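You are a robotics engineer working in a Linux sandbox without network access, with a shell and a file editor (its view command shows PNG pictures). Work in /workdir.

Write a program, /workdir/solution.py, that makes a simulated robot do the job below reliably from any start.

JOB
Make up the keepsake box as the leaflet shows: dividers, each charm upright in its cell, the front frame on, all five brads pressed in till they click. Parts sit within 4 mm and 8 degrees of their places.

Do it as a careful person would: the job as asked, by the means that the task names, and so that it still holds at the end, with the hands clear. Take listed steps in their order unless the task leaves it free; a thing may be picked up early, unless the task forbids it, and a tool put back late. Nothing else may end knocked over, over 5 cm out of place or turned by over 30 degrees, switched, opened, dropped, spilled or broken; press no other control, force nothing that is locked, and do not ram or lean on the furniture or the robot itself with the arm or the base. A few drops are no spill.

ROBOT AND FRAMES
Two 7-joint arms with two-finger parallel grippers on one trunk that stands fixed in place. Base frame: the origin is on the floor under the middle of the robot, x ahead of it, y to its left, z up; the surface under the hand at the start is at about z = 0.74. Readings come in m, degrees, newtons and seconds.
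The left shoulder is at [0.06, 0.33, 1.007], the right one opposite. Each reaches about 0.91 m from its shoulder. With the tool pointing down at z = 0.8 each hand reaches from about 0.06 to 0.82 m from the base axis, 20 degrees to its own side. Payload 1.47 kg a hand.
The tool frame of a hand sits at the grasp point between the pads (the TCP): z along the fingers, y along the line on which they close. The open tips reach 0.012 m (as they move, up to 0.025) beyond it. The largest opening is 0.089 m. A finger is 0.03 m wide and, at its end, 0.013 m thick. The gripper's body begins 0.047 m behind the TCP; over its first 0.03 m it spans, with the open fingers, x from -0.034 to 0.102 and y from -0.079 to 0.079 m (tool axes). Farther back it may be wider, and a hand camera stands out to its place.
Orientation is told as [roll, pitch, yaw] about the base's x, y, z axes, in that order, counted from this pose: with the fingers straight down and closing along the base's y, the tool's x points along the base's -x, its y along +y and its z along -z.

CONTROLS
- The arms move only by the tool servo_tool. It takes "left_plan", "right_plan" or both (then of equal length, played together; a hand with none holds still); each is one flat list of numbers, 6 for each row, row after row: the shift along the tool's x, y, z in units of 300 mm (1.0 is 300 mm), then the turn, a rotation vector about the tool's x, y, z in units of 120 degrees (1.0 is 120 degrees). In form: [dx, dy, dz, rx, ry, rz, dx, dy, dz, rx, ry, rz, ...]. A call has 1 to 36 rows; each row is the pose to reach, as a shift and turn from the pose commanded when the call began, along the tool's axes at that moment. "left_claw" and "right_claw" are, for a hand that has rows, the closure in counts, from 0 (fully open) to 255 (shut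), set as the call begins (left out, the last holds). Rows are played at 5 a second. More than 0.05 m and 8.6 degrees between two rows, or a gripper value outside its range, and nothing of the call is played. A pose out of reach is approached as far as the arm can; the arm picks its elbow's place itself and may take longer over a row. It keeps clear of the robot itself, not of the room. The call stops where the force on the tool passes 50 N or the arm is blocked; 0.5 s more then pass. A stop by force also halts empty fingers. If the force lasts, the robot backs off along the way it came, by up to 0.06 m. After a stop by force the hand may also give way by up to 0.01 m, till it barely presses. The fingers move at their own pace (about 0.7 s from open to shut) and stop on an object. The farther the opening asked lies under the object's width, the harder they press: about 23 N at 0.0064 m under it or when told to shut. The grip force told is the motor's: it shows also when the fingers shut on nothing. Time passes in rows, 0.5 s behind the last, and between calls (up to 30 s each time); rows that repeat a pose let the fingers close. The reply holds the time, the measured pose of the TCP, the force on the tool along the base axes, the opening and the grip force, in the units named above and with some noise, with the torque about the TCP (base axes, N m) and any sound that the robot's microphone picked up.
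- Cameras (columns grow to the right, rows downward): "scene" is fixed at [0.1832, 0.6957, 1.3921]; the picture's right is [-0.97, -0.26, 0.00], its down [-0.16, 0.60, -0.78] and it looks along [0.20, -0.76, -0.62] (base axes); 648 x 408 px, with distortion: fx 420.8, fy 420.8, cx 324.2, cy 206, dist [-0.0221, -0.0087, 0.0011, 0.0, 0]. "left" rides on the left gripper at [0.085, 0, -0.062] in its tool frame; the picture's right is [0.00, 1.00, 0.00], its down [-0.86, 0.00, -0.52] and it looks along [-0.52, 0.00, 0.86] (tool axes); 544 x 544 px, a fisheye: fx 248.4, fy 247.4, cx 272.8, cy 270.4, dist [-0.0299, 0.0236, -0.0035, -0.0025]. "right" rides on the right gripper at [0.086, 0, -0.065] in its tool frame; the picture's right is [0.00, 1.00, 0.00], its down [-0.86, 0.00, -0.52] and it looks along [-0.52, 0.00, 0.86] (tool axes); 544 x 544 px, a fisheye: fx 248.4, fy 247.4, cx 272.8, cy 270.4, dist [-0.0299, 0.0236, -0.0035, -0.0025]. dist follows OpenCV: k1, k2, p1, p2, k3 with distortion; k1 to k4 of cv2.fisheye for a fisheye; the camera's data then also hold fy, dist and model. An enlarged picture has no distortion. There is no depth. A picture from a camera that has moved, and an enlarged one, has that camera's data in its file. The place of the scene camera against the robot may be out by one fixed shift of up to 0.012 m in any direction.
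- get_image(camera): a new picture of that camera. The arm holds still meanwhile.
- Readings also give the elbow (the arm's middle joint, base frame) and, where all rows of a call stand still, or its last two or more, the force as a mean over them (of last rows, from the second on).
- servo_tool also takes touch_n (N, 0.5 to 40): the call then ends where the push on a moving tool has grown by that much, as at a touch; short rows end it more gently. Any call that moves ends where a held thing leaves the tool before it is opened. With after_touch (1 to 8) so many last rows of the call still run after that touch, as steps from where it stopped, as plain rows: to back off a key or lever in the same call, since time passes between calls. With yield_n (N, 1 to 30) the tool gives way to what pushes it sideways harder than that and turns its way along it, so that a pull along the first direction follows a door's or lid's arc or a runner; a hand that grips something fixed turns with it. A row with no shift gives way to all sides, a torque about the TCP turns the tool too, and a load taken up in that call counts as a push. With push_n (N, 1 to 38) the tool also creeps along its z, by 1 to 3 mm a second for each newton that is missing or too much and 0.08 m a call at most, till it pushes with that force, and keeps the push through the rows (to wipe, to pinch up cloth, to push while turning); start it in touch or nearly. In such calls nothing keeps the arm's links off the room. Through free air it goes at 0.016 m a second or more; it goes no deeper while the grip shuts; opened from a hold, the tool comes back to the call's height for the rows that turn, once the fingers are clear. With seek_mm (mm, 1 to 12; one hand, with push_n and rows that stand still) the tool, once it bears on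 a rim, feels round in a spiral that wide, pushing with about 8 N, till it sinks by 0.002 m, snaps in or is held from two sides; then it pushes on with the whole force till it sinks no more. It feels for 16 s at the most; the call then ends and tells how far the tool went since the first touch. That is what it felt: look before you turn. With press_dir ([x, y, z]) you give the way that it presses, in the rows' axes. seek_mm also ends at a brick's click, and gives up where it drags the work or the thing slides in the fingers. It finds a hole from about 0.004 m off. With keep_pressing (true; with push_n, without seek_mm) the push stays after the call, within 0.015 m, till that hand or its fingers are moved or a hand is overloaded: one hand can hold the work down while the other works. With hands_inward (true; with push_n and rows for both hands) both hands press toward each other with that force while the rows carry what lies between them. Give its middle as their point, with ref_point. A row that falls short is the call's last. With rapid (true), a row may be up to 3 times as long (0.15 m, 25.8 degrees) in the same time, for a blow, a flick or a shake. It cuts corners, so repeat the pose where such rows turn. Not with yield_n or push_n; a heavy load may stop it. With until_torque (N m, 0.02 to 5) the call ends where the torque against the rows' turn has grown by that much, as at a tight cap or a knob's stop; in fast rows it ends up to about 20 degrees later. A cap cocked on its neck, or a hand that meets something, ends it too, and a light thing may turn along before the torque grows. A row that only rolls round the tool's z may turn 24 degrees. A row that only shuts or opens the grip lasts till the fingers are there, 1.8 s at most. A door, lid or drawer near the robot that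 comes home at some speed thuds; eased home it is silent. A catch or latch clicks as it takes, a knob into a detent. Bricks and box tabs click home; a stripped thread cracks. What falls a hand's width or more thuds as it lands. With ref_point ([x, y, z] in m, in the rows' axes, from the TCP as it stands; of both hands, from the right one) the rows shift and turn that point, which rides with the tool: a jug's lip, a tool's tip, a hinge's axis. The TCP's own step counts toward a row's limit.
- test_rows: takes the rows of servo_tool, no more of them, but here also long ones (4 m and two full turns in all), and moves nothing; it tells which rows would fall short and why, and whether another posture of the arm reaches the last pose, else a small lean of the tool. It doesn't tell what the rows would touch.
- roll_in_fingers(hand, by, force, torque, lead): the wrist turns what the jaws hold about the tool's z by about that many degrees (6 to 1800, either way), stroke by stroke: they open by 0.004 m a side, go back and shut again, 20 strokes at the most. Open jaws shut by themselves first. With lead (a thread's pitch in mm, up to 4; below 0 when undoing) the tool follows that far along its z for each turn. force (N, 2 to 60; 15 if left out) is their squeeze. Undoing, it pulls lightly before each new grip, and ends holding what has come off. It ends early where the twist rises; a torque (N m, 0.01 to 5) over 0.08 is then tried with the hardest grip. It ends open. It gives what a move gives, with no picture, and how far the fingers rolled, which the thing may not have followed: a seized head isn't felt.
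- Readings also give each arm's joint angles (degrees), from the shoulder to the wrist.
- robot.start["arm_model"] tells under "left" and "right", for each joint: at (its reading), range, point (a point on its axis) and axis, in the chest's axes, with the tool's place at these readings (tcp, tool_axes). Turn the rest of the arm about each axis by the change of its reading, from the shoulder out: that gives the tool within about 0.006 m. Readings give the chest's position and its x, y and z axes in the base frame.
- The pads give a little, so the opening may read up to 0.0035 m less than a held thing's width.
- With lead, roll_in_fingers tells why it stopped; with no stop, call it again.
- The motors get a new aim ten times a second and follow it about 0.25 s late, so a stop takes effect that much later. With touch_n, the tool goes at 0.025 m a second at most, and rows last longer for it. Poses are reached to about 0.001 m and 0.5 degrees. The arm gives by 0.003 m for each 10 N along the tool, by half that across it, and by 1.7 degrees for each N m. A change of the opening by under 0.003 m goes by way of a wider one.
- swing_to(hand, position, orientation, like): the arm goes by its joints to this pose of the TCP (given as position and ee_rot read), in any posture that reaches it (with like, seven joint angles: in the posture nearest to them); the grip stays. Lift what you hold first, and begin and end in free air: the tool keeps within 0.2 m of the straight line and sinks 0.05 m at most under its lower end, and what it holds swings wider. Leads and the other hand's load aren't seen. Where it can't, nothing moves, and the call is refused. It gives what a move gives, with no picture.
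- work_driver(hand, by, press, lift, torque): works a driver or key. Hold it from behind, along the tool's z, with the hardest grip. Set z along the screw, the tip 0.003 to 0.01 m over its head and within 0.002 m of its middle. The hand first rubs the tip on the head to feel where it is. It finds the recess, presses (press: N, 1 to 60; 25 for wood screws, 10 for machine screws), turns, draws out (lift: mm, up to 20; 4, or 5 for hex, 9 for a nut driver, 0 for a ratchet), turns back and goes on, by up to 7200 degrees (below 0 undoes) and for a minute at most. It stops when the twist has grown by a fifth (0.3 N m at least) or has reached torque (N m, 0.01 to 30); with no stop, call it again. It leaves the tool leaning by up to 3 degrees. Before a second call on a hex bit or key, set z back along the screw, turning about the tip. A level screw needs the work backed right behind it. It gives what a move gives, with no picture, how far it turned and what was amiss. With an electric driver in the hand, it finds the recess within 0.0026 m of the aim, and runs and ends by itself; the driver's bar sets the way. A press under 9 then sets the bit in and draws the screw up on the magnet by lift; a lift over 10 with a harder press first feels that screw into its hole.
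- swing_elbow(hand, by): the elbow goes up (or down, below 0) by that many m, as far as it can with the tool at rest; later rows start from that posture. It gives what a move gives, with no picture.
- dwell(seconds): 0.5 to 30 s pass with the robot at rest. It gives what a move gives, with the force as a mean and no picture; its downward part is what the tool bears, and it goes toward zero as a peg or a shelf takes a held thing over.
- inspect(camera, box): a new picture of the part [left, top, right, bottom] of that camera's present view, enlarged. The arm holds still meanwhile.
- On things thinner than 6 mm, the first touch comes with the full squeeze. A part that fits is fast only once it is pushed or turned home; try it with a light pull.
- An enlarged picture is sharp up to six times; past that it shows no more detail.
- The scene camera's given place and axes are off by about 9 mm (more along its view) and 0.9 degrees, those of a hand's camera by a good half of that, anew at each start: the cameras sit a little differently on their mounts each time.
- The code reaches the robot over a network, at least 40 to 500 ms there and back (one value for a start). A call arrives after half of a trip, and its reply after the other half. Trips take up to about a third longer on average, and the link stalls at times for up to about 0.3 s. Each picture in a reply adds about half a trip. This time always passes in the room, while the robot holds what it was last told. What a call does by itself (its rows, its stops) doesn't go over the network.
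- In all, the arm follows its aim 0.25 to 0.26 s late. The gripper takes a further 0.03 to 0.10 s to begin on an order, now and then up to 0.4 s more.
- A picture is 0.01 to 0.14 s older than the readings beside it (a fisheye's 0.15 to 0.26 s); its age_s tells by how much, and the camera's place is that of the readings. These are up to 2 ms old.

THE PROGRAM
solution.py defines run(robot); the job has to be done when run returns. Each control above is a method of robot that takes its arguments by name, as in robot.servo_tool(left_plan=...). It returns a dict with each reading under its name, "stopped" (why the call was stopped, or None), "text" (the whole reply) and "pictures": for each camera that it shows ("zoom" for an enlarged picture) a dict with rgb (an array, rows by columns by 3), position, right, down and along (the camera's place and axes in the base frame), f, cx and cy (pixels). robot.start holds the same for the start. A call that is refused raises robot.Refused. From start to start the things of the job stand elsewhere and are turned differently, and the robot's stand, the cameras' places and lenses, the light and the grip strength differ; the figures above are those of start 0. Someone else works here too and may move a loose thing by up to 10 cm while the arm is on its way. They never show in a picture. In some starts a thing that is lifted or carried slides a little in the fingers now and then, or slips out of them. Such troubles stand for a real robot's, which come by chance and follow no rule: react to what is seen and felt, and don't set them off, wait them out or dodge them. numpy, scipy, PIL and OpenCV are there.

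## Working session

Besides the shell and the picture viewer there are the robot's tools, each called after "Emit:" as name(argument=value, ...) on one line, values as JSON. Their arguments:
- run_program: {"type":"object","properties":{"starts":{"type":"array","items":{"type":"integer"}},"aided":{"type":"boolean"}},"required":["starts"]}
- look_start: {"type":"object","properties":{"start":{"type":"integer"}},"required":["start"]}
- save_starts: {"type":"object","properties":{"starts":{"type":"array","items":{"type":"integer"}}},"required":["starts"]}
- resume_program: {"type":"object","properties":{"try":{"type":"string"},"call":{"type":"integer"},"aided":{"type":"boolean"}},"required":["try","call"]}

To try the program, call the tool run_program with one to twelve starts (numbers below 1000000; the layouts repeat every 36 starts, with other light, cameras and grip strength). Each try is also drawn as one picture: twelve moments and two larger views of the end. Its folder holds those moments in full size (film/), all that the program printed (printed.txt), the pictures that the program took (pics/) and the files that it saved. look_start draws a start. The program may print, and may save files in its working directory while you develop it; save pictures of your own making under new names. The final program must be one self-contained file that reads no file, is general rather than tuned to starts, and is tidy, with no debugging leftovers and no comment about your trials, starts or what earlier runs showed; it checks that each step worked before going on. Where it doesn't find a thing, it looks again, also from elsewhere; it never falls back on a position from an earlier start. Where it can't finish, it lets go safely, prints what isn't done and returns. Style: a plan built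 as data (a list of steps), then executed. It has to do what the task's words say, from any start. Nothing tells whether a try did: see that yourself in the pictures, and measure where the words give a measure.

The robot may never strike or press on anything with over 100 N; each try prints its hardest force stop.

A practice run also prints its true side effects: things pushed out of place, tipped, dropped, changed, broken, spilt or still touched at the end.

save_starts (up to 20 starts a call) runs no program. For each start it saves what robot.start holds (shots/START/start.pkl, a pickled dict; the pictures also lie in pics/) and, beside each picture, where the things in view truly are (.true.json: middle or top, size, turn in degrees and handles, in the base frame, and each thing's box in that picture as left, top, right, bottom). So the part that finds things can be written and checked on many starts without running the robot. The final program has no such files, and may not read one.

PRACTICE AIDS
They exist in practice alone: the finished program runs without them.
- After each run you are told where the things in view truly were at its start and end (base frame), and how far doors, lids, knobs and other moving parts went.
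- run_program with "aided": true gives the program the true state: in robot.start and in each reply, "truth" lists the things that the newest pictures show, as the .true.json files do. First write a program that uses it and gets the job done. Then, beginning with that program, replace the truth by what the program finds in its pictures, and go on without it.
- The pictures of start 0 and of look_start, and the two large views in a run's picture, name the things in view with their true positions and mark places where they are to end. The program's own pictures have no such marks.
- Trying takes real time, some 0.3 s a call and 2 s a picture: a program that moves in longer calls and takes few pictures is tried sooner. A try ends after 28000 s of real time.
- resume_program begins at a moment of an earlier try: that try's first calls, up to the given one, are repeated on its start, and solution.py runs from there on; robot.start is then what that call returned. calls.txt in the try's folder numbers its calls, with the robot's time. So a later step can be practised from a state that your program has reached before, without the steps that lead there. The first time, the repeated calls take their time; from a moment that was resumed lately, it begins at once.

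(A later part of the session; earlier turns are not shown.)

Emit:
run_program(starts=[1,2,4,5,9,10,12,25,27,29,31,35], aided=true)

```text
start 1: the program ran to its end; ended at 172 s after 134 calls; force stops 0; side effects: none; picture: runs/012_start1/film.png
truly, at the start (base frame, m): long divider middle [0.449, -0.28, 0.756], turned -90.0 degrees; long divider middle [0.407, -0.28, 0.756], turned -90.0 degrees; short divider middle [0.449, -0.045, 0.756], turned -90.0 degrees; short divider middle [0.407, -0.045, 0.756], turned -90.0 degrees; blue snowflake mount middle [0.551, -0.472, 0.753], turned 54.0 degrees; yellow balloon mount middle [0.515, -0.205, 0.762], turned -90.0 degrees; green bird mount middle [0.573, -0.364, 0.762], turned -144.0 degrees; pink cat mount middle [0.666, -0.455, 0.753], turned 105.0 degrees; red heart mount middle [0.787, -0.298, 0.753], turned 17.0 degrees; cream birdcage mount middle [0.515, -0.286, 0.762], turned -91.0 degrees; teal key mount middle [0.441, -0.477, 0.753], turned -95.0 degrees; purple flower mount middle [0.584, -0.187, 0.762], turned 4.0 degrees; orange camera mount middle [0.663, -0.253, 0.762], turned -41.0 degrees; front frame middle [0.593, 0.198, 0.757], turned -90.0 degrees; brass brad middle [0.431, 0.29, 0.766], turned -90.0 degrees; brass brad middle [0.431, 0.243, 0.766], turned -90.0 degrees
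truly, at the end (base frame, m): long divider middle [0.449, -0.28, 0.756], turned -90.0 degrees; long divider middle [0.407, -0.28, 0.756], turned -90.0 degrees; short divider middle [0.449, -0.045, 0.756], turned -90.0 degrees; short divider middle [0.407, -0.045, 0.756], turned -90.0 degrees; blue snowflake mount middle [0.551, -0.472, 0.753], turned 54.0 degrees; yellow balloon mount middle [0.515, -0.205, 0.762], turned -90.0 degrees; green bird mount middle [0.573, -0.364, 0.762], turned -144.0 degrees; pink cat mount middle [0.666, -0.455, 0.753], turned 105.0 degrees; red heart mount middle [0.787, -0.298, 0.753], turned 17.0 degrees; cream birdcage mount middle [0.515, -0.286, 0.762], turned -91.0 degrees; teal key mount middle [0.441, -0.477, 0.753], turned -95.0 degrees; purple flower mount middle [0.584, -0.187, 0.762], turned 4.0 degrees; orange camera mount middle [0.663, -0.253, 0.762], turned -41.0 degrees; front frame middle [0.593, 0.198, 0.757], turned -90.0 degrees; brass brad middle [0.431, 0.29, 0.766], turned -90.0 degrees; brass brad middle [0.431, 0.243, 0.766], turned -90.0 degrees
left 0 slant 0 [5, 3, 4, 3] [ 0.5887 -0.0423  0.7519] 0.31 [-0.3229 -1.6092  3.9132] mis 0.05 6.5
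left 1 slant 40 [5] [ 0.5875 -0.0442  0.7519] 0.03 [-1.7584 -2.2694  3.2584] mis 0.05 13.0
left 2 slant 40 [5] [ 0.5889 -0.0451  0.7491] -0.86 [-3.4921 -2.6027  6.3723] mis 0.17 19.6
left 3 slant 40 [5] [ 0.5889 -0.0451  0.7493] -0.58 [-3.3076 -3.2546  6.0012] mis 0.19 23.5
right 0 slant 0 [5, 2, 4, 3] [ 0.5885 -0.0499  0.7509] -0.07 [ 0.43   -1.0803  2.5443] mis 0.04 78.1
right 1 slant 40 [5] [ 0.5875 -0.0462  0.7509] -0.14 [-0.3966  2.0646  4.541 ] mis 0.04 83.2
right 2 slant 40 [5] [ 0.5882 -0.0456  0.7499] -0.60 [-1.6794  1.1156  5.1663] mis 0.11 89.8
right 3 slant 28 [5] [ 0.5882 -0.0456  0.7496] -0.41 [-1.7038  1.5084  5.4631] mis 0.15 94.0
time 171.4

start 2: the program ran to its end; ended at 164 s after 134 calls; force stops 0; side effects: none; picture: runs/012_start2/film.png
truly, at the start (base frame, m): long divider middle [0.399, -0.33, 0.756], turned -90.0 degrees; long divider middle [0.357, -0.33, 0.756], turned -90.0 degrees; short divider middle [0.399, -0.095, 0.756], turned -90.0 degrees; short divider middle [0.357, -0.095, 0.756], turned -90.0 degrees; blue snowflake mount middle [0.451, -0.526, 0.753], turned 43.0 degrees; yellow balloon mount middle [0.535, -0.315, 0.762], turned -4.0 degrees; green bird mount middle [0.589, -0.512, 0.753], turned 26.0 degrees; pink cat mount middle [0.365, -0.472, 0.758], turned 25.0 degrees; red heart mount middle [0.618, -0.28, 0.762], turned 57.0 degrees; cream birdcage mount middle [0.465, -0.336, 0.762], turned -91.0 degrees; teal key mount middle [0.72, -0.439, 0.753], turned 102.0 degrees; purple flower mount middle [0.553, -0.389, 0.762], turned -90.0 degrees; orange camera mount middle [0.616, -0.394, 0.762], turned -3.0 degrees; front frame middle [0.543, 0.148, 0.757], turned -90.0 degrees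; brass brad middle [0.381, 0.24, 0.766], turned -90.0 degrees; brass brad middle [0.381, 0.193, 0.766], turned -90.0 degrees
truly, at the end (base frame, m): long divider middle [0.399, -0.33, 0.756], turned -90.0 degrees; long divider middle [0.357, -0.33, 0.756], turned -90.0 degrees; short divider middle [0.399, -0.095, 0.756], turned -90.0 degrees; short divider middle [0.357, -0.095, 0.756], turned -90.0 degrees; blue snowflake mount middle [0.451, -0.526, 0.753], turned 43.0 degrees; yellow balloon mount middle [0.535, -0.315, 0.762], turned -4.0 degrees; green bird mount middle [0.589, -0.512, 0.753], turned 26.0 degrees; pink cat mount middle [0.365, -0.472, 0.758], turned 25.0 degrees; red heart mount middle [0.618, -0.28, 0.762], turned 57.0 degrees; cream birdcage mount middle [0.465, -0.336, 0.762], turned -91.0 degrees; teal key mount middle [0.72, -0.439, 0.753], turned 102.0 degrees; purple flower mount middle [0.553, -0.389, 0.762], turned -90.0 degrees; orange camera mount middle [0.616, -0.394, 0.762], turned -3.0 degrees; front frame middle [0.543, 0.148, 0.757], turned -90.0 degrees; brass brad middle [0.381, 0.24, 0.766], turned -90.0 degrees; brass brad middle [0.381, 0.193, 0.766], turned -90.0 degrees
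left 0 slant 0 [5, 3, 4, 2] [ 0.5341 -0.0905  0.7477] 0.10 [ 1.0631  0.0474 -2.2031] mis 0.03 5.7
left 1 slant 40 [5] [ 0.5387 -0.0937  0.7489] 0.02 [-2.3145  4.7923 -0.8478] mis 0.03 11.4
left 2 slant 40 [5] [ 0.5386 -0.0937  0.749 ] 0.18 [-1.9165  4.9271 -0.9742] mis 0.06 18.5
left 3 slant 40 [5] [ 0.5386 -0.0937  0.749 ] 0.05 [-1.941   4.7587 -1.0568] mis 0.07 25.4
right 0 slant 0 [5, 3, 4, 3] [ 0.5377 -0.0952  0.7496] -0.20 [0.2128 0.0305 1.059 ] mis 0.03 74.9
right 1 slant 40 [5] [ 0.5383 -0.0945  0.7497] 0.16 [-0.8403  1.0085  0.9303] mis 0.07 81.3
right 2 slant 40 [5] [ 0.5384 -0.0943  0.7496] -0.14 [-1.0628  0.5398  1.0458] mis 0.11 87.2
right 3 slant 40 [5] [ 0.5384 -0.0943  0.7496] -0.13 [-1.0052  0.609   1.0061] mis 0.15 92.6
time 164.0

start 4: the program ran to its end; ended at 171 s after 134 calls; force stops 0; side effects: none; picture: runs/012_start4/film.png
truly, at the start (base frame, m): long divider middle [0.399, -0.28, 0.756], turned -90.0 degrees; long divider middle [0.357, -0.28, 0.756], turned -90.0 degrees; short divider middle [0.399, -0.045, 0.756], turned -90.0 degrees; short divider middle [0.357, -0.045, 0.756], turned -90.0 degrees; blue snowflake mount middle [0.769, -0.359, 0.753], turned -55.0 degrees; yellow balloon mount middle [0.465, -0.205, 0.762], turned -90.0 degrees; green bird mount middle [0.558, -0.192, 0.762], turned 93.0 degrees; pink cat mount middle [0.38, -0.431, 0.758], turned -107.0 degrees; red heart mount middle [0.642, -0.374, 0.762], turned -33.0 degrees; cream birdcage mount middle [0.465, -0.286, 0.762], turned -91.0 degrees; teal key mount middle [0.565, -0.468, 0.753], turned 72.0 degrees; purple flower mount middle [0.697, -0.476, 0.753], turned -144.0 degrees; orange camera mount middle [0.549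, -0.357, 0.762], turned -59.0 degrees; front frame middle [0.543, 0.198, 0.757], turned -90.0 degrees; brass brad middle [0.394, 0.317, 0.751], turned 25.0 degrees; brass brad middle [0.381, 0.243, 0.766], turned -90.0 degrees
truly, at the end (base frame, m): long divider middle [0.399, -0.28, 0.756], turned -90.0 degrees; long divider middle [0.357, -0.28, 0.756], turned -90.0 degrees; short divider middle [0.399, -0.045, 0.756], turned -90.0 degrees; short divider middle [0.357, -0.045, 0.756], turned -90.0 degrees; blue snowflake mount middle [0.769, -0.359, 0.753], turned -55.0 degrees; yellow balloon mount middle [0.465, -0.205, 0.762], turned -90.0 degrees; green bird mount middle [0.558, -0.192, 0.762], turned 93.0 degrees; pink cat mount middle [0.38, -0.431, 0.758], turned -107.0 degrees; red heart mount middle [0.642, -0.374, 0.762], turned -33.0 degrees; cream birdcage mount middle [0.465, -0.286, 0.762], turned -91.0 degrees; teal key mount middle [0.565, -0.468, 0.753], turned 72.0 degrees; purple flower mount middle [0.697, -0.476, 0.753], turned -144.0 degrees; orange camera mount middle [0.549, -0.357, 0.762], turned -59.0 degrees; front frame middle [0.543, 0.198, 0.757], turned -90.0 degrees; brass brad middle [0.394, 0.317, 0.751], turned 25.0 degrees; brass brad middle [0.381, 0.243, 0.766], turned -90.0 degrees
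left 0 slant 0 [5, 4, 4, 3] [ 0.5342 -0.0358  0.7471] 0.26 [ 1.6988  0.946  -2.6521] mis 0.04 6.4
left 1 slant 40 [5] [ 0.5387 -0.0435  0.7494] 0.10 [-5.4884  6.2009 -2.3727] mis 0.06 12.0
left 2 slant 40 [5] [ 0.5388 -0.0436  0.7491] -0.00 [-5.5335  5.9087 -2.0066] mis 0.05 19.4
left 3 slant 40 [5] [ 0.5388 -0.0437  0.749 ] -0.04 [-5.5391  5.784  -2.0682] mis 0.08 24.0
right 0 slant 0 [5, 2, 4, 2] [ 0.5349 -0.0414  0.7492] 0.33 [-0.8832 -0.0263  0.2482] mis 0.05 76.2
right 1 slant 40 [5] [ 0.5383 -0.0446  0.7499] 0.06 [-1.5953 -3.2926 -2.7093] mis 0.04 83.1
right 2 slant 40 [5] [ 0.5387 -0.0446  0.7494] 0.06 [-1.7957 -3.747  -2.2929] mis 0.06 89.6
right 3 slant 28 [5] [ 0.5387 -0.0445  0.7495] 0.16 [-1.7936 -3.8303 -2.3303] mis 0.10 94.0
time 170.7

start 5: the program ran to its end; ended at 188 s after 134 calls; force stops 0; side effects: none; picture: runs/012_start5/film.png
truly, at the start (base frame, m): long divider middle [0.449, -0.28, 0.756], turned -90.0 degrees; long divider middle [0.407, -0.28, 0.756], turned -90.0 degrees; short divider middle [0.449, -0.045, 0.756], turned -90.0 degrees; short divider middle [0.407, -0.045, 0.756], turned -90.0 degrees; blue snowflake mount middle [0.58, -0.32, 0.762], turned 21.0 degrees; yellow balloon mount middle [0.515, -0.205, 0.762], turned -90.0 degrees; green bird mount middle [0.437, -0.421, 0.759], turned -20.0 degrees; pink cat mount middle [0.515, -0.367, 0.762], turned -93.0 degrees; red heart mount middle [0.819, -0.352, 0.753], turned -178.0 degrees; cream birdcage mount middle [0.737, -0.474, 0.753], turned -56.0 degrees; teal key mount middle [0.665, -0.367, 0.762], turned -88.0 degrees; purple flower mount middle [0.667, -0.256, 0.762], turned -163.0 degrees; orange camera mount middle [0.585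, -0.238, 0.762], turned 111.0 degrees; front frame middle [0.584, 0.217, 0.757], turned -165.0 degrees; brass brad middle [0.431, 0.29, 0.766], turned -90.0 degrees; brass brad middle [0.431, 0.243, 0.766], turned -90.0 degrees
truly, at the end (base frame, m): long divider middle [0.449, -0.28, 0.756], turned -90.0 degrees; long divider middle [0.407, -0.28, 0.756], turned -90.0 degrees; short divider middle [0.449, -0.045, 0.756], turned -90.0 degrees; short divider middle [0.407, -0.045, 0.756], turned -90.0 degrees; blue snowflake mount middle [0.58, -0.32, 0.762], turned 21.0 degrees; yellow balloon mount middle [0.515, -0.205, 0.762], turned -90.0 degrees; green bird mount middle [0.437, -0.421, 0.759], turned -20.0 degrees; pink cat mount middle [0.515, -0.367, 0.762], turned -93.0 degrees; red heart mount middle [0.819, -0.352, 0.753], turned -178.0 degrees; cream birdcage mount middle [0.737, -0.474, 0.753], turned -56.0 degrees; teal key mount middle [0.665, -0.367, 0.762], turned -88.0 degrees; purple flower mount middle [0.667, -0.256, 0.762], turned -163.0 degrees; orange camera mount middle [0.585, -0.238, 0.762], turned 111.0 degrees; front frame middle [0.584, 0.217, 0.757], turned -165.0 degrees; brass brad middle [0.431, 0.29, 0.766], turned -90.0 degrees; brass brad middle [0.431, 0.243, 0.766], turned -90.0 degrees
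left 0 slant 0 [5, 4, 4, 4] [ 0.5849 -0.0481  0.7485] 0.15 [ 0.7374  0.5235 -0.572 ] mis 0.03 8.1
left 1 slant 40 [5] [ 0.5871 -0.0455  0.7483] 0.01 [3.9553 2.3655 0.7008] mis 0.03 14.3
left 2 slant 40 [5] [ 0.5871 -0.045   0.7491] -0.72 [ 3.3635  3.1115 -0.1415] mis 0.14 21.6
left 3 slant 40 [5] [ 0.5872 -0.045   0.7493] -0.18 [ 3.3434  2.5656 -0.4138] mis 0.18 26.1
right 0 slant 0 [5, 3, 4, 3] [ 0.5823 -0.04    0.7485] -0.50 [-0.6324  1.5196  0.0454] mis 0.03 90.0
right 1 slant 40 [5] [ 0.5875 -0.0448  0.7502] -0.31 [-2.9595 -3.6329 -4.7554] mis 0.06 95.7
right 2 slant 40 [5] [ 0.5876 -0.0445  0.7498] -0.40 [-3.9573 -3.5732 -4.4396] mis 0.11 103.0
right 3 slant 28 [5] [ 0.5876 -0.0446  0.7496] -0.29 [-4.0445 -3.1771 -4.107 ] mis 0.16 107.4
time 187.8

start 9: the program ran to its end; ended at 199 s after 134 calls; force stops 0; side effects: none; picture: runs/012_start9/film.png
truly, at the start (base frame, m): long divider middle [0.399, -0.23, 0.756], turned -90.0 degrees; long divider middle [0.357, -0.23, 0.756], turned -90.0 degrees; short divider middle [0.399, 0.005, 0.756], turned -90.0 degrees; short divider middle [0.357, 0.005, 0.756], turned -90.0 degrees; blue snowflake mount middle [0.715, -0.367, 0.753], turned 152.0 degrees; yellow balloon mount middle [0.465, -0.155, 0.762], turned -90.0 degrees; green bird mount middle [0.719, -0.242, 0.753], turned -93.0 degrees; pink cat mount middle [0.51, -0.27, 0.762], turned 49.0 degrees; red heart mount middle [0.607, -0.235, 0.762], turned 54.0 degrees; cream birdcage mount middle [0.377, -0.375, 0.758], turned -152.0 degrees; teal key mount middle [0.596, -0.329, 0.762], turned -41.0 degrees; purple flower mount middle [0.54, -0.155, 0.762], turned -93.0 degrees; orange camera mount middle [0.457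, -0.435, 0.753], turned 72.0 degrees; front frame middle [0.543, 0.248, 0.757], turned -90.0 degrees; brass brad middle [0.381, 0.34, 0.766], turned -90.0 degrees; brass brad middle [0.381, 0.293, 0.766], turned -90.0 degrees
truly, at the end (base frame, m): long divider middle [0.399, -0.23, 0.756], turned -90.0 degrees; long divider middle [0.357, -0.23, 0.756], turned -90.0 degrees; short divider middle [0.399, 0.005, 0.756], turned -90.0 degrees; short divider middle [0.357, 0.005, 0.756], turned -90.0 degrees; blue snowflake mount middle [0.715, -0.367, 0.753], turned 152.0 degrees; yellow balloon mount middle [0.465, -0.155, 0.762], turned -90.0 degrees; green bird mount middle [0.719, -0.242, 0.753], turned -93.0 degrees; pink cat mount middle [0.51, -0.27, 0.762], turned 49.0 degrees; red heart mount middle [0.607, -0.235, 0.762], turned 54.0 degrees; cream birdcage mount middle [0.377, -0.375, 0.758], turned -152.0 degrees; teal key mount middle [0.596, -0.329, 0.762], turned -41.0 degrees; purple flower mount middle [0.54, -0.155, 0.762], turned -93.0 degrees; orange camera mount middle [0.457, -0.435, 0.753], turned 72.0 degrees; front frame middle [0.543, 0.248, 0.757], turned -90.0 degrees; brass brad middle [0.381, 0.34, 0.766], turned -90.0 degrees; brass brad middle [0.381, 0.293, 0.766], turned -90.0 degrees
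left 0 slant 0 [5, 3, 4, 2] [0.5375 0.0076 0.7515] 0.24 [ 0.4422 -1.1719  3.4575] mis 0.03 6.6
left 1 slant 40 [5] [0.5362 0.0051 0.7516] 0.05 [-1.5041 -2.021   2.6735] mis 0.03 13.2
left 2 slant 40 [5] [0.5371 0.0043 0.7493] -0.21 [-2.4316 -2.4425  5.0981] mis 0.05 21.3
left 3 slant 14 [5] [0.5371 0.0044 0.7492] -0.31 [-2.3146 -2.3209  5.1568] mis 0.08 25.2
right 0 slant 0 [5, 0, 4, 2] [0.5299 0.0117 0.7477] -0.03 [-1.4317  1.5282 -1.1894] mis 0.04 90.5
right 1 slant 40 [5] [0.5373 0.0048 0.7498] -0.02 [-4.2968 -5.4034 -7.9219] mis 0.03 97.4
right 2 slant 40 [5] [0.5373 0.005  0.7496] -0.11 [-4.8426 -5.2482 -7.7354] mis 0.07 105.2
right 3 slant 28 [5] [0.5373 0.005  0.7496] -0.12 [-4.7104 -5.2934 -7.7219] mis 0.11 110.4
time 198.2

start 10: the program ran to its end; ended at 172 s after 134 calls; force stops 0; side effects: none; picture: runs/012_start10/film.png
truly, at the start (base frame, m): long divider middle [0.449, -0.23, 0.756], turned -90.0 degrees; long divider middle [0.407, -0.23, 0.756], turned -90.0 degrees; short divider middle [0.449, 0.005, 0.756], turned -90.0 degrees; short divider middle [0.407, 0.005, 0.756], turned -90.0 degrees; blue snowflake mount middle [0.516, -0.399, 0.753], turned -37.0 degrees; yellow balloon mount middle [0.515, -0.155, 0.762], turned -90.0 degrees; green bird mount middle [0.604, -0.376, 0.758], turned -70.0 degrees; pink cat mount middle [0.433, -0.391, 0.753], turned 67.0 degrees; red heart mount middle [0.665, -0.155, 0.762], turned -89.0 degrees; cream birdcage mount middle [0.496, -0.24, 0.762], turned 168.0 degrees; teal key mount middle [0.702, -0.307, 0.762], turned -166.0 degrees; purple flower mount middle [0.6, -0.135, 0.762], turned -167.0 degrees; orange camera mount middle [0.586, -0.3, 0.762], turned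 -138.0 degrees; front frame middle [0.593, 0.248, 0.757], turned -90.0 degrees; brass brad middle [0.431, 0.34, 0.766], turned -90.0 degrees; brass brad middle [0.431, 0.293, 0.766], turned -90.0 degrees
truly, at the end (base frame, m): long divider middle [0.449, -0.23, 0.756], turned -90.0 degrees; long divider middle [0.407, -0.23, 0.756], turned -90.0 degrees; short divider middle [0.449, 0.005, 0.756], turned -90.0 degrees; short divider middle [0.407, 0.005, 0.756], turned -90.0 degrees; blue snowflake mount middle [0.516, -0.399, 0.753], turned -37.0 degrees; yellow balloon mount middle [0.515, -0.155, 0.762], turned -90.0 degrees; green bird mount middle [0.604, -0.376, 0.758], turned -70.0 degrees; pink cat mount middle [0.433, -0.391, 0.753], turned 67.0 degrees; red heart mount middle [0.665, -0.155, 0.762], turned -89.0 degrees; cream birdcage mount middle [0.496, -0.24, 0.762], turned 168.0 degrees; teal key mount middle [0.702, -0.307, 0.762], turned -166.0 degrees; purple flower mount middle [0.6, -0.135, 0.762], turned -167.0 degrees; orange camera mount middle [0.586, -0.3, 0.762], turned -138.0 degrees; front frame middle [0.593, 0.248, 0.757], turned -90.0 degrees; brass brad middle [0.431, 0.34, 0.766], turned -90.0 degrees; brass brad middle [0.431, 0.293, 0.766], turned -90.0 degrees
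left 0 slant 0 [5, 2, 4, 3] [0.5905 0.0081 0.7478] 0.10 [ 0.804   0.1411 -1.9951] mis 0.07 6.6
left 1 slant 40 [5] [0.5892 0.0053 0.7481] 0.01 [-1.7512 -0.9146 -2.8434] mis 0.08 12.0
left 2 slant 40 [5] [0.5888 0.0058 0.7492] -0.25 [-1.6225 -0.3965 -3.9857] mis 0.11 18.6
left 3 slant 28 [5] [0.5889 0.0058 0.7494] 0.04 [-1.7062 -0.6885 -4.2475] mis 0.15 23.5
right 0 slant 0 [5, 3, 4, 3] [0.584  0.0083 0.7509] 0.01 [-1.1705 -1.4371  2.2977] mis 0.04 78.4
right 1 slant 40 [5] [0.5869 0.0047 0.7515] 0.18 [-2.058  -4.4964 -0.7671] mis 0.09 85.0
right 2 slant 40 [5] [0.5885 0.0052 0.7491] 0.09 [-3.7362 -6.1217  1.0312] mis 0.08 91.5
right 3 slant 28 [5] [0.5885 0.0051 0.7495] -0.22 [-3.3103 -6.3669  0.6199] mis 0.14 95.8
time 171.5

start 12: the program ran to its end; ended at 169 s after 134 calls; force stops 0; side effects: none; picture: runs/012_start12/film.png
truly, at the start (base frame, m): long divider middle [0.449, -0.28, 0.756], turned -90.0 degrees; long divider middle [0.401, -0.279, 0.756], turned -84.0 degrees; short divider middle [0.449, -0.045, 0.756], turned -90.0 degrees; short divider middle [0.407, -0.045, 0.756], turned -90.0 degrees; blue snowflake mount middle [0.54, -0.473, 0.753], turned -95.0 degrees; yellow balloon mount middle [0.498, -0.198, 0.762], turned -55.0 degrees; green bird mount middle [0.494, -0.28, 0.762], turned -15.0 degrees; pink cat mount middle [0.657, -0.346, 0.762], turned 159.0 degrees; red heart mount middle [0.665, -0.205, 0.762], turned -89.0 degrees; cream birdcage mount middle [0.597, -0.219, 0.762], turned 87.0 degrees; teal key mount middle [0.454, -0.433, 0.758], turned -66.0 degrees; purple flower mount middle [0.732, -0.402, 0.758], turned -42.0 degrees; orange camera mount middle [0.59, -0.286, 0.762], turned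 -87.0 degrees; front frame middle [0.593, 0.198, 0.757], turned -90.0 degrees; brass brad middle [0.417, 0.283, 0.766], turned -120.0 degrees; brass brad middle [0.431, 0.243, 0.766], turned -90.0 degrees
truly, at the end (base frame, m): long divider middle [0.449, -0.28, 0.756], turned -90.0 degrees; long divider middle [0.401, -0.279, 0.756], turned -84.0 degrees; short divider middle [0.449, -0.045, 0.756], turned -90.0 degrees; short divider middle [0.407, -0.045, 0.756], turned -90.0 degrees; blue snowflake mount middle [0.54, -0.473, 0.753], turned -95.0 degrees; yellow balloon mount middle [0.498, -0.198, 0.762], turned -55.0 degrees; green bird mount middle [0.494, -0.28, 0.762], turned -15.0 degrees; pink cat mount middle [0.657, -0.346, 0.762], turned 159.0 degrees; red heart mount middle [0.665, -0.205, 0.762], turned -89.0 degrees; cream birdcage mount middle [0.597, -0.219, 0.762], turned 87.0 degrees; teal key mount middle [0.454, -0.433, 0.758], turned -66.0 degrees; purple flower mount middle [0.732, -0.402, 0.758], turned -42.0 degrees; orange camera mount middle [0.59, -0.286, 0.762], turned -87.0 degrees; front frame middle [0.593, 0.198, 0.757], turned -90.0 degrees; brass brad middle [0.417, 0.283, 0.766], turned -120.0 degrees; brass brad middle [0.431, 0.243, 0.766], turned -90.0 degrees
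left 0 slant 0 [5, 2, 4, 4] [ 0.588  -0.0459  0.7479] 0.28 [ 0.6152  0.702  -1.4291] mis 0.03 7.8
left 1 slant 40 [5] [ 0.5879 -0.0461  0.7478] 0.04 [ 0.9987  0.7123 -1.3845] mis 0.03 13.1
left 2 slant 40 [5] [ 0.5872 -0.0456  0.7493] 0.21 [ 1.8249  1.0137 -2.9807] mis 0.05 19.8
left 3 slant 40 [5] [ 0.5873 -0.0455  0.749 ] 0.32 [ 1.7021  1.2355 -2.5777] mis 0.15 24.1
right 0 slant 0 [5, 1, 4, 2] [ 0.5918 -0.0456  0.7472] 0.09 [-1.0047  1.0977 -2.313 ] mis 0.06 77.2
right 1 slant 40 [4] [ 0.5894 -0.0443  0.7464] -0.07 [ 0.5615  2.6246 -0.3771] mis 0.06 83.2
right 2 slant 40 [5] [ 0.5875 -0.045   0.7491] 0.26 [ 2.5407  4.915  -2.4022] mis 0.09 89.8
right 3 slant 28 [5] [ 0.5875 -0.0449  0.749 ] 0.24 [ 2.2656  4.5678 -2.374 ] mis 0.14 94.7
time 168.9

start 25: the program ran to its end; ended at 163 s after 134 calls; force stops 0; side effects: none; picture: runs/012_start25/film.png
truly, at the start (base frame, m): long divider middle [0.449, -0.23, 0.756], turned -90.0 degrees; long divider middle [0.407, -0.23, 0.756], turned -90.0 degrees; short divider middle [0.449, 0.005, 0.756], turned -90.0 degrees; short divider middle [0.407, 0.005, 0.756], turned -90.0 degrees; blue snowflake mount middle [0.647, -0.319, 0.762], turned 88.0 degrees; yellow balloon mount middle [0.522, -0.256, 0.762], turned -159.0 degrees; green bird mount middle [0.516, -0.159, 0.762], turned -102.0 degrees; pink cat mount middle [0.464, -0.421, 0.753], turned -25.0 degrees; red heart mount middle [0.824, -0.262, 0.753], turned -76.0 degrees; cream birdcage mount middle [0.758, -0.317, 0.753], turned 86.0 degrees; teal key mount middle [0.83, -0.346, 0.753], turned 146.0 degrees; purple flower mount middle [0.551, -0.325, 0.762], turned -88.0 degrees; orange camera mount middle [0.618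, -0.189, 0.762], turned 130.0 degrees; front frame middle [0.593, 0.248, 0.757], turned -90.0 degrees; brass brad middle [0.429, 0.355, 0.766], turned -55.0 degrees; brass brad middle [0.431, 0.293, 0.766], turned -90.0 degrees
truly, at the end (base frame, m): long divider middle [0.449, -0.23, 0.756], turned -90.0 degrees; long divider middle [0.407, -0.23, 0.756], turned -90.0 degrees; short divider middle [0.449, 0.005, 0.756], turned -90.0 degrees; short divider middle [0.407, 0.005, 0.756], turned -90.0 degrees; blue snowflake mount middle [0.647, -0.319, 0.762], turned 88.0 degrees; yellow balloon mount middle [0.522, -0.256, 0.762], turned -159.0 degrees; green bird mount middle [0.516, -0.159, 0.762], turned -102.0 degrees; pink cat mount middle [0.464, -0.421, 0.753], turned -25.0 degrees; red heart mount middle [0.824, -0.262, 0.753], turned -76.0 degrees; cream birdcage mount middle [0.758, -0.317, 0.753], turned 86.0 degrees; teal key mount middle [0.83, -0.346, 0.753], turned 146.0 degrees; purple flower mount middle [0.551, -0.325, 0.762], turned -88.0 degrees; orange camera mount middle [0.618, -0.189, 0.762], turned 130.0 degrees; front frame middle [0.593, 0.248, 0.757], turned -90.0 degrees; brass brad middle [0.429, 0.355, 0.766], turned -55.0 degrees; brass brad middle [0.431, 0.293, 0.766], turned -90.0 degrees
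left 0 slant 0 [5, 3, 4, 2] [0.5822 0.0022 0.7487] -0.31 [ 0.6174 -0.0965 -0.5031] mis 0.06 8.2
left 1 slant 40 [4] [0.5871 0.0049 0.7492] -0.15 [3.0247 4.2907 1.5747] mis 0.05 13.6
left 2 slant 40 [5] [0.5869 0.005  0.7494] 0.09 [3.1851 4.5332 1.3499] mis 0.07 20.1
left 3 slant 28 [5] [0.5869 0.005  0.7494] 0.14 [3.0756 4.5369 1.3477] mis 0.05 24.5
right 0 slant 0 [5, 3, 4, 3] [0.5891 0.01   0.7486] 0.01 [-0.4818  0.7418 -0.3041] mis 0.05 77.1
right 1 slant 40 [5] [0.5887 0.0057 0.748 ] -0.06 [ 1.8583 -2.5031 -1.5051] mis 0.07 84.3
right 2 slant 40 [5] [0.5875 0.0053 0.7496] 0.11 [ 2.9394 -0.8422 -2.7678] mis 0.08 90.8
right 3 slant 28 [5] [0.5875 0.0054 0.7494] 0.14 [ 2.5743 -0.8786 -2.4509] mis 0.12 94.6
time 163.2

start 27: the program ran to its end; ended at 164 s after 134 calls; force stops 0; side effects: none; picture: runs/012_start27/film.png
truly, at the start (base frame, m): long divider middle [0.499, -0.18, 0.756], turned -90.0 degrees; long divider middle [0.457, -0.18, 0.756], turned -90.0 degrees; short divider middle [0.499, 0.055, 0.756], turned -90.0 degrees; short divider middle [0.457, 0.055, 0.756], turned -90.0 degrees; blue snowflake mount middle [0.676, -0.276, 0.762], turned 74.0 degrees; yellow balloon mount middle [0.714, -0.103, 0.762], turned 66.0 degrees; green bird mount middle [0.812, -0.271, 0.753], turned -108.0 degrees; pink cat mount middle [0.524, -0.32, 0.758], turned -178.0 degrees; red heart mount middle [0.588, -0.394, 0.753], turned -122.0 degrees; cream birdcage mount middle [0.551, -0.206, 0.762], turned -157.0 degrees; teal key mount middle [0.846, -0.355, 0.753], turned -156.0 degrees; purple flower mount middle [0.558, -0.137, 0.762], turned -82.0 degrees; orange camera mount middle [0.704, -0.203, 0.762], turned -87.0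 degrees; front frame middle [0.643, 0.298, 0.757], turned -90.0 degrees; brass brad middle [0.481, 0.39, 0.766], turned -90.0 degrees; brass brad middle [0.481, 0.343, 0.766], turned -90.0 degrees
truly, at the end (base frame, m): long divider middle [0.499, -0.18, 0.756], turned -90.0 degrees; long divider middle [0.457, -0.18, 0.756], turned -90.0 degrees; short divider middle [0.499, 0.055, 0.756], turned -90.0 degrees; short divider middle [0.457, 0.055, 0.756], turned -90.0 degrees; blue snowflake mount middle [0.676, -0.276, 0.762], turned 74.0 degrees; yellow balloon mount middle [0.714, -0.103, 0.762], turned 66.0 degrees; green bird mount middle [0.812, -0.271, 0.753], turned -108.0 degrees; pink cat mount middle [0.524, -0.32, 0.758], turned -178.0 degrees; red heart mount middle [0.588, -0.394, 0.753], turned -122.0 degrees; cream birdcage mount middle [0.551, -0.206, 0.762], turned -157.0 degrees; teal key mount middle [0.846, -0.355, 0.753], turned -156.0 degrees; purple flower mount middle [0.558, -0.137, 0.762], turned -82.0 degrees; orange camera mount middle [0.704, -0.203, 0.762], turned -87.0 degrees; front frame middle [0.643, 0.298, 0.757], turned -90.0 degrees; brass brad middle [0.481, 0.39, 0.766], turned -90.0 degrees; brass brad middle [0.481, 0.343, 0.766], turned -90.0 degrees
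left 0 slant 0 [5, 2, 4, 1] [0.6439 0.0574 0.7492] 0.32 [0.1167 0.6512 0.6957] mis 0.08 6.8
left 1 slant 40 [5] [0.6387 0.0554 0.7484] 0.09 [ 1.6113 -4.3151 -1.3943] mis 0.07 12.7
left 2 slant 40 [5] [0.6381 0.0557 0.7496] 0.45 [ 2.5741 -3.4503 -2.502 ] mis 0.11 19.8
left 3 slant 40 [5] [0.6381 0.0556 0.7496] 0.46 [ 2.7185 -3.4186 -2.522 ] mis 0.12 24.0
right 0 slant 14 [5, 2, 4, 3] [0.6431 0.0517 0.7506] -0.39 [-0.4314 -1.455   2.0083] mis 0.05 71.6
right 1 slant 40 [5] [0.6385 0.0554 0.7501] 0.19 [-2.298   2.8227  5.3668] mis 0.06 79.4
right 2 slant 40 [5] [0.6386 0.0551 0.7494] -0.00 [-1.9764  2.9744  5.9418] mis 0.08 87.2
right 3 slant 0 [5] [0.6385 0.0552 0.7494] 0.22 [-1.9738  2.6787  5.8561] mis 0.12 90.8
time 163.9

start 29: the program ran to its end; ended at 181 s after 134 calls; force stops 0; side effects: none; picture: runs/012_start29/film.png
truly, at the start (base frame, m): long divider middle [0.349, -0.23, 0.756], turned -90.0 degrees; long divider middle [0.288, -0.235, 0.756], turned -79.0 degrees; short divider middle [0.349, 0.005, 0.756], turned -90.0 degrees; short divider middle [0.307, 0.005, 0.756], turned -90.0 degrees; blue snowflake mount middle [0.567, -0.145, 0.762], turned -127.0 degrees; yellow balloon mount middle [0.39, -0.136, 0.762], turned -96.0 degrees; green bird mount middle [0.5, -0.23, 0.762], turned -12.0 degrees; pink cat mount middle [0.726, -0.328, 0.753], turned 143.0 degrees; red heart mount middle [0.63, -0.276, 0.758], turned -175.0 degrees; cream birdcage mount middle [0.436, -0.247, 0.762], turned 92.0 degrees; teal key mount middle [0.422, -0.348, 0.762], turned -155.0 degrees; purple flower mount middle [0.508, -0.408, 0.753], turned -83.0 degrees; orange camera mount middle [0.528, -0.311, 0.762], turned 12.0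 degrees; front frame middle [0.493, 0.248, 0.757], turned -90.0 degrees; brass brad middle [0.331, 0.34, 0.766], turned -90.0 degrees; brass brad middle [0.331, 0.293, 0.766], turned -90.0 degrees
truly, at the end (base frame, m): long divider middle [0.349, -0.23, 0.756], turned -90.0 degrees; long divider middle [0.288, -0.235, 0.756], turned -79.0 degrees; short divider middle [0.349, 0.005, 0.756], turned -90.0 degrees; short divider middle [0.307, 0.005, 0.756], turned -90.0 degrees; blue snowflake mount middle [0.567, -0.145, 0.762], turned -127.0 degrees; yellow balloon mount middle [0.39, -0.136, 0.762], turned -96.0 degrees; green bird mount middle [0.5, -0.23, 0.762], turned -12.0 degrees; pink cat mount middle [0.726, -0.328, 0.753], turned 143.0 degrees; red heart mount middle [0.63, -0.276, 0.758], turned -175.0 degrees; cream birdcage mount middle [0.436, -0.247, 0.762], turned 92.0 degrees; teal key mount middle [0.422, -0.348, 0.762], turned -155.0 degrees; purple flower mount middle [0.508, -0.408, 0.753], turned -83.0 degrees; orange camera mount middle [0.528, -0.311, 0.762], turned 12.0 degrees; front frame middle [0.493, 0.248, 0.757], turned -90.0 degrees; brass brad middle [0.331, 0.34, 0.766], turned -90.0 degrees; brass brad middle [0.331, 0.293, 0.766], turned -90.0 degrees
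left 0 slant 0 [5, 3, 4, 3] [0.4889 0.0017 0.7519] -0.40 [-0.9271 -0.5522  4.5776] mis 0.05 8.1
left 1 slant 40 [5] [0.4891 0.0056 0.7512] 0.16 [ 2.0547 -0.6346  5.1407] mis 0.08 14.9
left 2 slant 40 [5] [0.4894 0.0051 0.7497] 0.08 [ 1.5919 -1.2403  6.5661] mis 0.07 22.4
left 3 slant 40 [5] [0.4894 0.0051 0.7496] 0.01 [ 1.4777 -1.3055  6.6347] mis 0.10 31.1
right 0 slant 0 [5, 2, 4, 2] [0.4909 0.0039 0.7499] 0.24 [-0.8885 -0.1869  1.4119] mis 0.05 85.5
right 1 slant 40 [5] [0.4888 0.0047 0.7494] -0.05 [1.359  1.2635 2.7049] mis 0.06 92.2
right 2 slant 40 [5] [0.4888 0.0048 0.7493] -0.12 [1.1485 1.471  2.7739] mis 0.08 98.9
right 3 slant 28 [5] [0.4888 0.0047 0.7496] -0.17 [1.1583 1.4564 2.5713] mis 0.10 104.7
time 180.6

start 31: the program ran to its end; ended at 159 s after 134 calls; force stops 0; side effects: none; picture: runs/012_start31/film.png
truly, at the start (base frame, m): long divider middle [0.399, -0.28, 0.756], turned -90.0 degrees; long divider middle [0.357, -0.28, 0.756], turned -90.0 degrees; short divider middle [0.399, -0.045, 0.756], turned -90.0 degrees; short divider middle [0.357, -0.045, 0.756], turned -90.0 degrees; blue snowflake mount middle [0.57, -0.41, 0.761], turned -38.0 degrees; yellow balloon mount middle [0.321, 0.088, 0.76], turned 0.0 degrees; green bird mount middle [0.462, -0.21, 0.762], turned 75.0 degrees; pink cat mount middle [0.465, -0.475, 0.753], turned 19.0 degrees; red heart mount middle [0.615, -0.205, 0.762], turned -89.0 degrees; cream birdcage mount middle [0.455, -0.292, 0.762], turned 44.0 degrees; teal key mount middle [0.764, -0.333, 0.753], turned -22.0 degrees; purple flower mount middle [0.54, -0.205, 0.762], turned -93.0 degrees; orange camera mount middle [0.54, -0.286, 0.762], turned -87.0 degrees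; front frame middle [0.543, 0.198, 0.757], turned -90.0 degrees; brass brad middle [0.396, 0.32, 0.75], turned 176.0 degrees; brass brad middle [0.381, 0.243, 0.766], turned -90.0 degrees
truly, at the end (base frame, m): long divider middle [0.399, -0.28, 0.756], turned -90.0 degrees; long divider middle [0.357, -0.28, 0.756], turned -90.0 degrees; short divider middle [0.399, -0.045, 0.756], turned -90.0 degrees; short divider middle [0.357, -0.045, 0.756], turned -90.0 degrees; blue snowflake mount middle [0.57, -0.41, 0.761], turned -38.0 degrees; yellow balloon mount middle [0.321, 0.088, 0.76], turned 0.0 degrees; green bird mount middle [0.462, -0.21, 0.762], turned 75.0 degrees; pink cat mount middle [0.465, -0.475, 0.753], turned 19.0 degrees; red heart mount middle [0.615, -0.205, 0.762], turned -89.0 degrees; cream birdcage mount middle [0.455, -0.292, 0.762], turned 44.0 degrees; teal key mount middle [0.764, -0.333, 0.753], turned -22.0 degrees; purple flower mount middle [0.54, -0.205, 0.762], turned -93.0 degrees; orange camera mount middle [0.54, -0.286, 0.762], turned -87.0 degrees; front frame middle [0.543, 0.198, 0.757], turned -90.0 degrees; brass brad middle [0.396, 0.32, 0.75], turned 176.0 degrees; brass brad middle [0.381, 0.243, 0.766], turned -90.0 degrees
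left 0 slant 0 [5, 4, 4, 3] [ 0.5407 -0.0457  0.7482] 0.49 [ 1.0394 -0.1299 -1.5   ] mis 0.05 7.4
left 1 slant 40 [5] [ 0.5394 -0.0462  0.7477] 0.23 [ 1.5633 -1.0951 -1.9941] mis 0.07 12.5
left 2 slant 40 [5] [ 0.5388 -0.0458  0.7493] 0.28 [ 2.5002 -1.5228 -3.6115] mis 0.11 18.8
left 3 slant 40 [5] [ 0.5388 -0.0457  0.749 ] 0.16 [ 2.2849 -1.2889 -3.3773] mis 0.14 22.1
right 0 slant 0 [5, 2, 4, 3] [ 0.5378 -0.0499  0.7509] -0.39 [-0.6246 -1.0277  2.6196] mis 0.07 72.6
right 1 slant 40 [5] [ 0.5371 -0.046   0.7513] -0.16 [-2.1727  1.8648  4.3321] mis 0.10 77.2
right 2 slant 40 [5] [ 0.5382 -0.0455  0.7494] -0.23 [-3.9546  1.1227  5.7769] mis 0.11 83.5
right 3 slant 28 [5] [ 0.5382 -0.0455  0.7493] 0.01 [-4.0422  0.9963  5.8995] mis 0.16 87.5
time 159.4

start 35: the program ran to its end; ended at 166 s after 134 calls; force stops 0; side effects: none; picture: runs/012_start35/film.png
truly, at the start (base frame, m): long divider middle [0.399, -0.23, 0.756], turned -90.0 degrees; long divider middle [0.357, -0.23, 0.756], turned -90.0 degrees; short divider middle [0.399, 0.005, 0.756], turned -90.0 degrees; short divider middle [0.357, 0.005, 0.756], turned -90.0 degrees; blue snowflake mount middle [0.63, -0.429, 0.753], turned -92.0 degrees; yellow balloon mount middle [0.529, -0.415, 0.753], turned -119.0 degrees; green bird mount middle [0.383, -0.377, 0.758], turned 45.0 degrees; pink cat mount middle [0.487, -0.161, 0.762], turned 151.0 degrees; red heart mount middle [0.615, -0.155, 0.762], turned -89.0 degrees; cream birdcage mount middle [0.465, -0.236, 0.762], turned -91.0 degrees; teal key mount middle [0.596, -0.319, 0.762], turned 48.0 degrees; purple flower mount middle [0.75, -0.27, 0.753], turned 176.0 degrees; orange camera mount middle [0.54,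 -0.236, 0.762], turned -87.0 degrees; front frame middle [0.543, 0.248, 0.757], turned -90.0 degrees; brass brad middle [0.381, 0.34, 0.766], turned -90.0 degrees; brass brad middle [0.395, 0.294, 0.766], turned -18.0 degrees
truly, at the end (base frame, m): long divider middle [0.399, -0.23, 0.756], turned -90.0 degrees; long divider middle [0.357, -0.23, 0.756], turned -90.0 degrees; short divider middle [0.399, 0.005, 0.756], turned -90.0 degrees; short divider middle [0.357, 0.005, 0.756], turned -90.0 degrees; blue snowflake mount middle [0.63, -0.429, 0.753], turned -92.0 degrees; yellow balloon mount middle [0.529, -0.415, 0.753], turned -119.0 degrees; green bird mount middle [0.383, -0.377, 0.758], turned 45.0 degrees; pink cat mount middle [0.487, -0.161, 0.762], turned 151.0 degrees; red heart mount middle [0.615, -0.155, 0.762], turned -89.0 degrees; cream birdcage mount middle [0.465, -0.236, 0.762], turned -91.0 degrees; teal key mount middle [0.596, -0.319, 0.762], turned 48.0 degrees; purple flower mount middle [0.75, -0.27, 0.753], turned 176.0 degrees; orange camera mount middle [0.54, -0.236, 0.762], turned -87.0 degrees; front frame middle [0.543, 0.248, 0.757], turned -90.0 degrees; brass brad middle [0.381, 0.34, 0.766], turned -90.0 degrees; brass brad middle [0.395, 0.294, 0.766], turned -18.0 degrees
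left 0 slant 0 [5, 4, 4, 3] [0.5421 0.0076 0.7472] 0.02 [ 0.5579  1.2309 -2.2538] mis 0.03 7.9
left 1 slant 40 [5] [0.5385 0.0053 0.7473] -0.12 [-1.7185 -1.7295 -4.07  ] mis 0.06 13.7
left 2 slant 40 [5] [0.5379 0.006  0.7493] 0.27 [-0.8387 -0.7019 -5.9565] mis 0.07 20.0
left 3 slant 40 [5] [0.538  0.006  0.7492] 0.27 [-1.0685 -0.7536 -5.7014] mis 0.14 27.7
right 0 slant 0 [5, 1, 4, 2] [0.5438 0.0077 0.7475] 0.01 [-0.5782  1.5202 -1.6125] mis 0.05 77.4
right 1 slant 40 [4] [0.5404 0.0061 0.7462] 0.26 [ 2.4114  1.2051 -0.3813] mis 0.05 83.0
right 2 slant 40 [5] [0.5382 0.0054 0.7495] 0.28 [ 5.5069  3.4228 -2.9212] mis 0.08 89.2
right 3 slant 28 [5] [0.5381 0.0054 0.7492] 0.19 [ 5.0346  3.5059 -2.6961] mis 0.15 93.0
time 166.1
```

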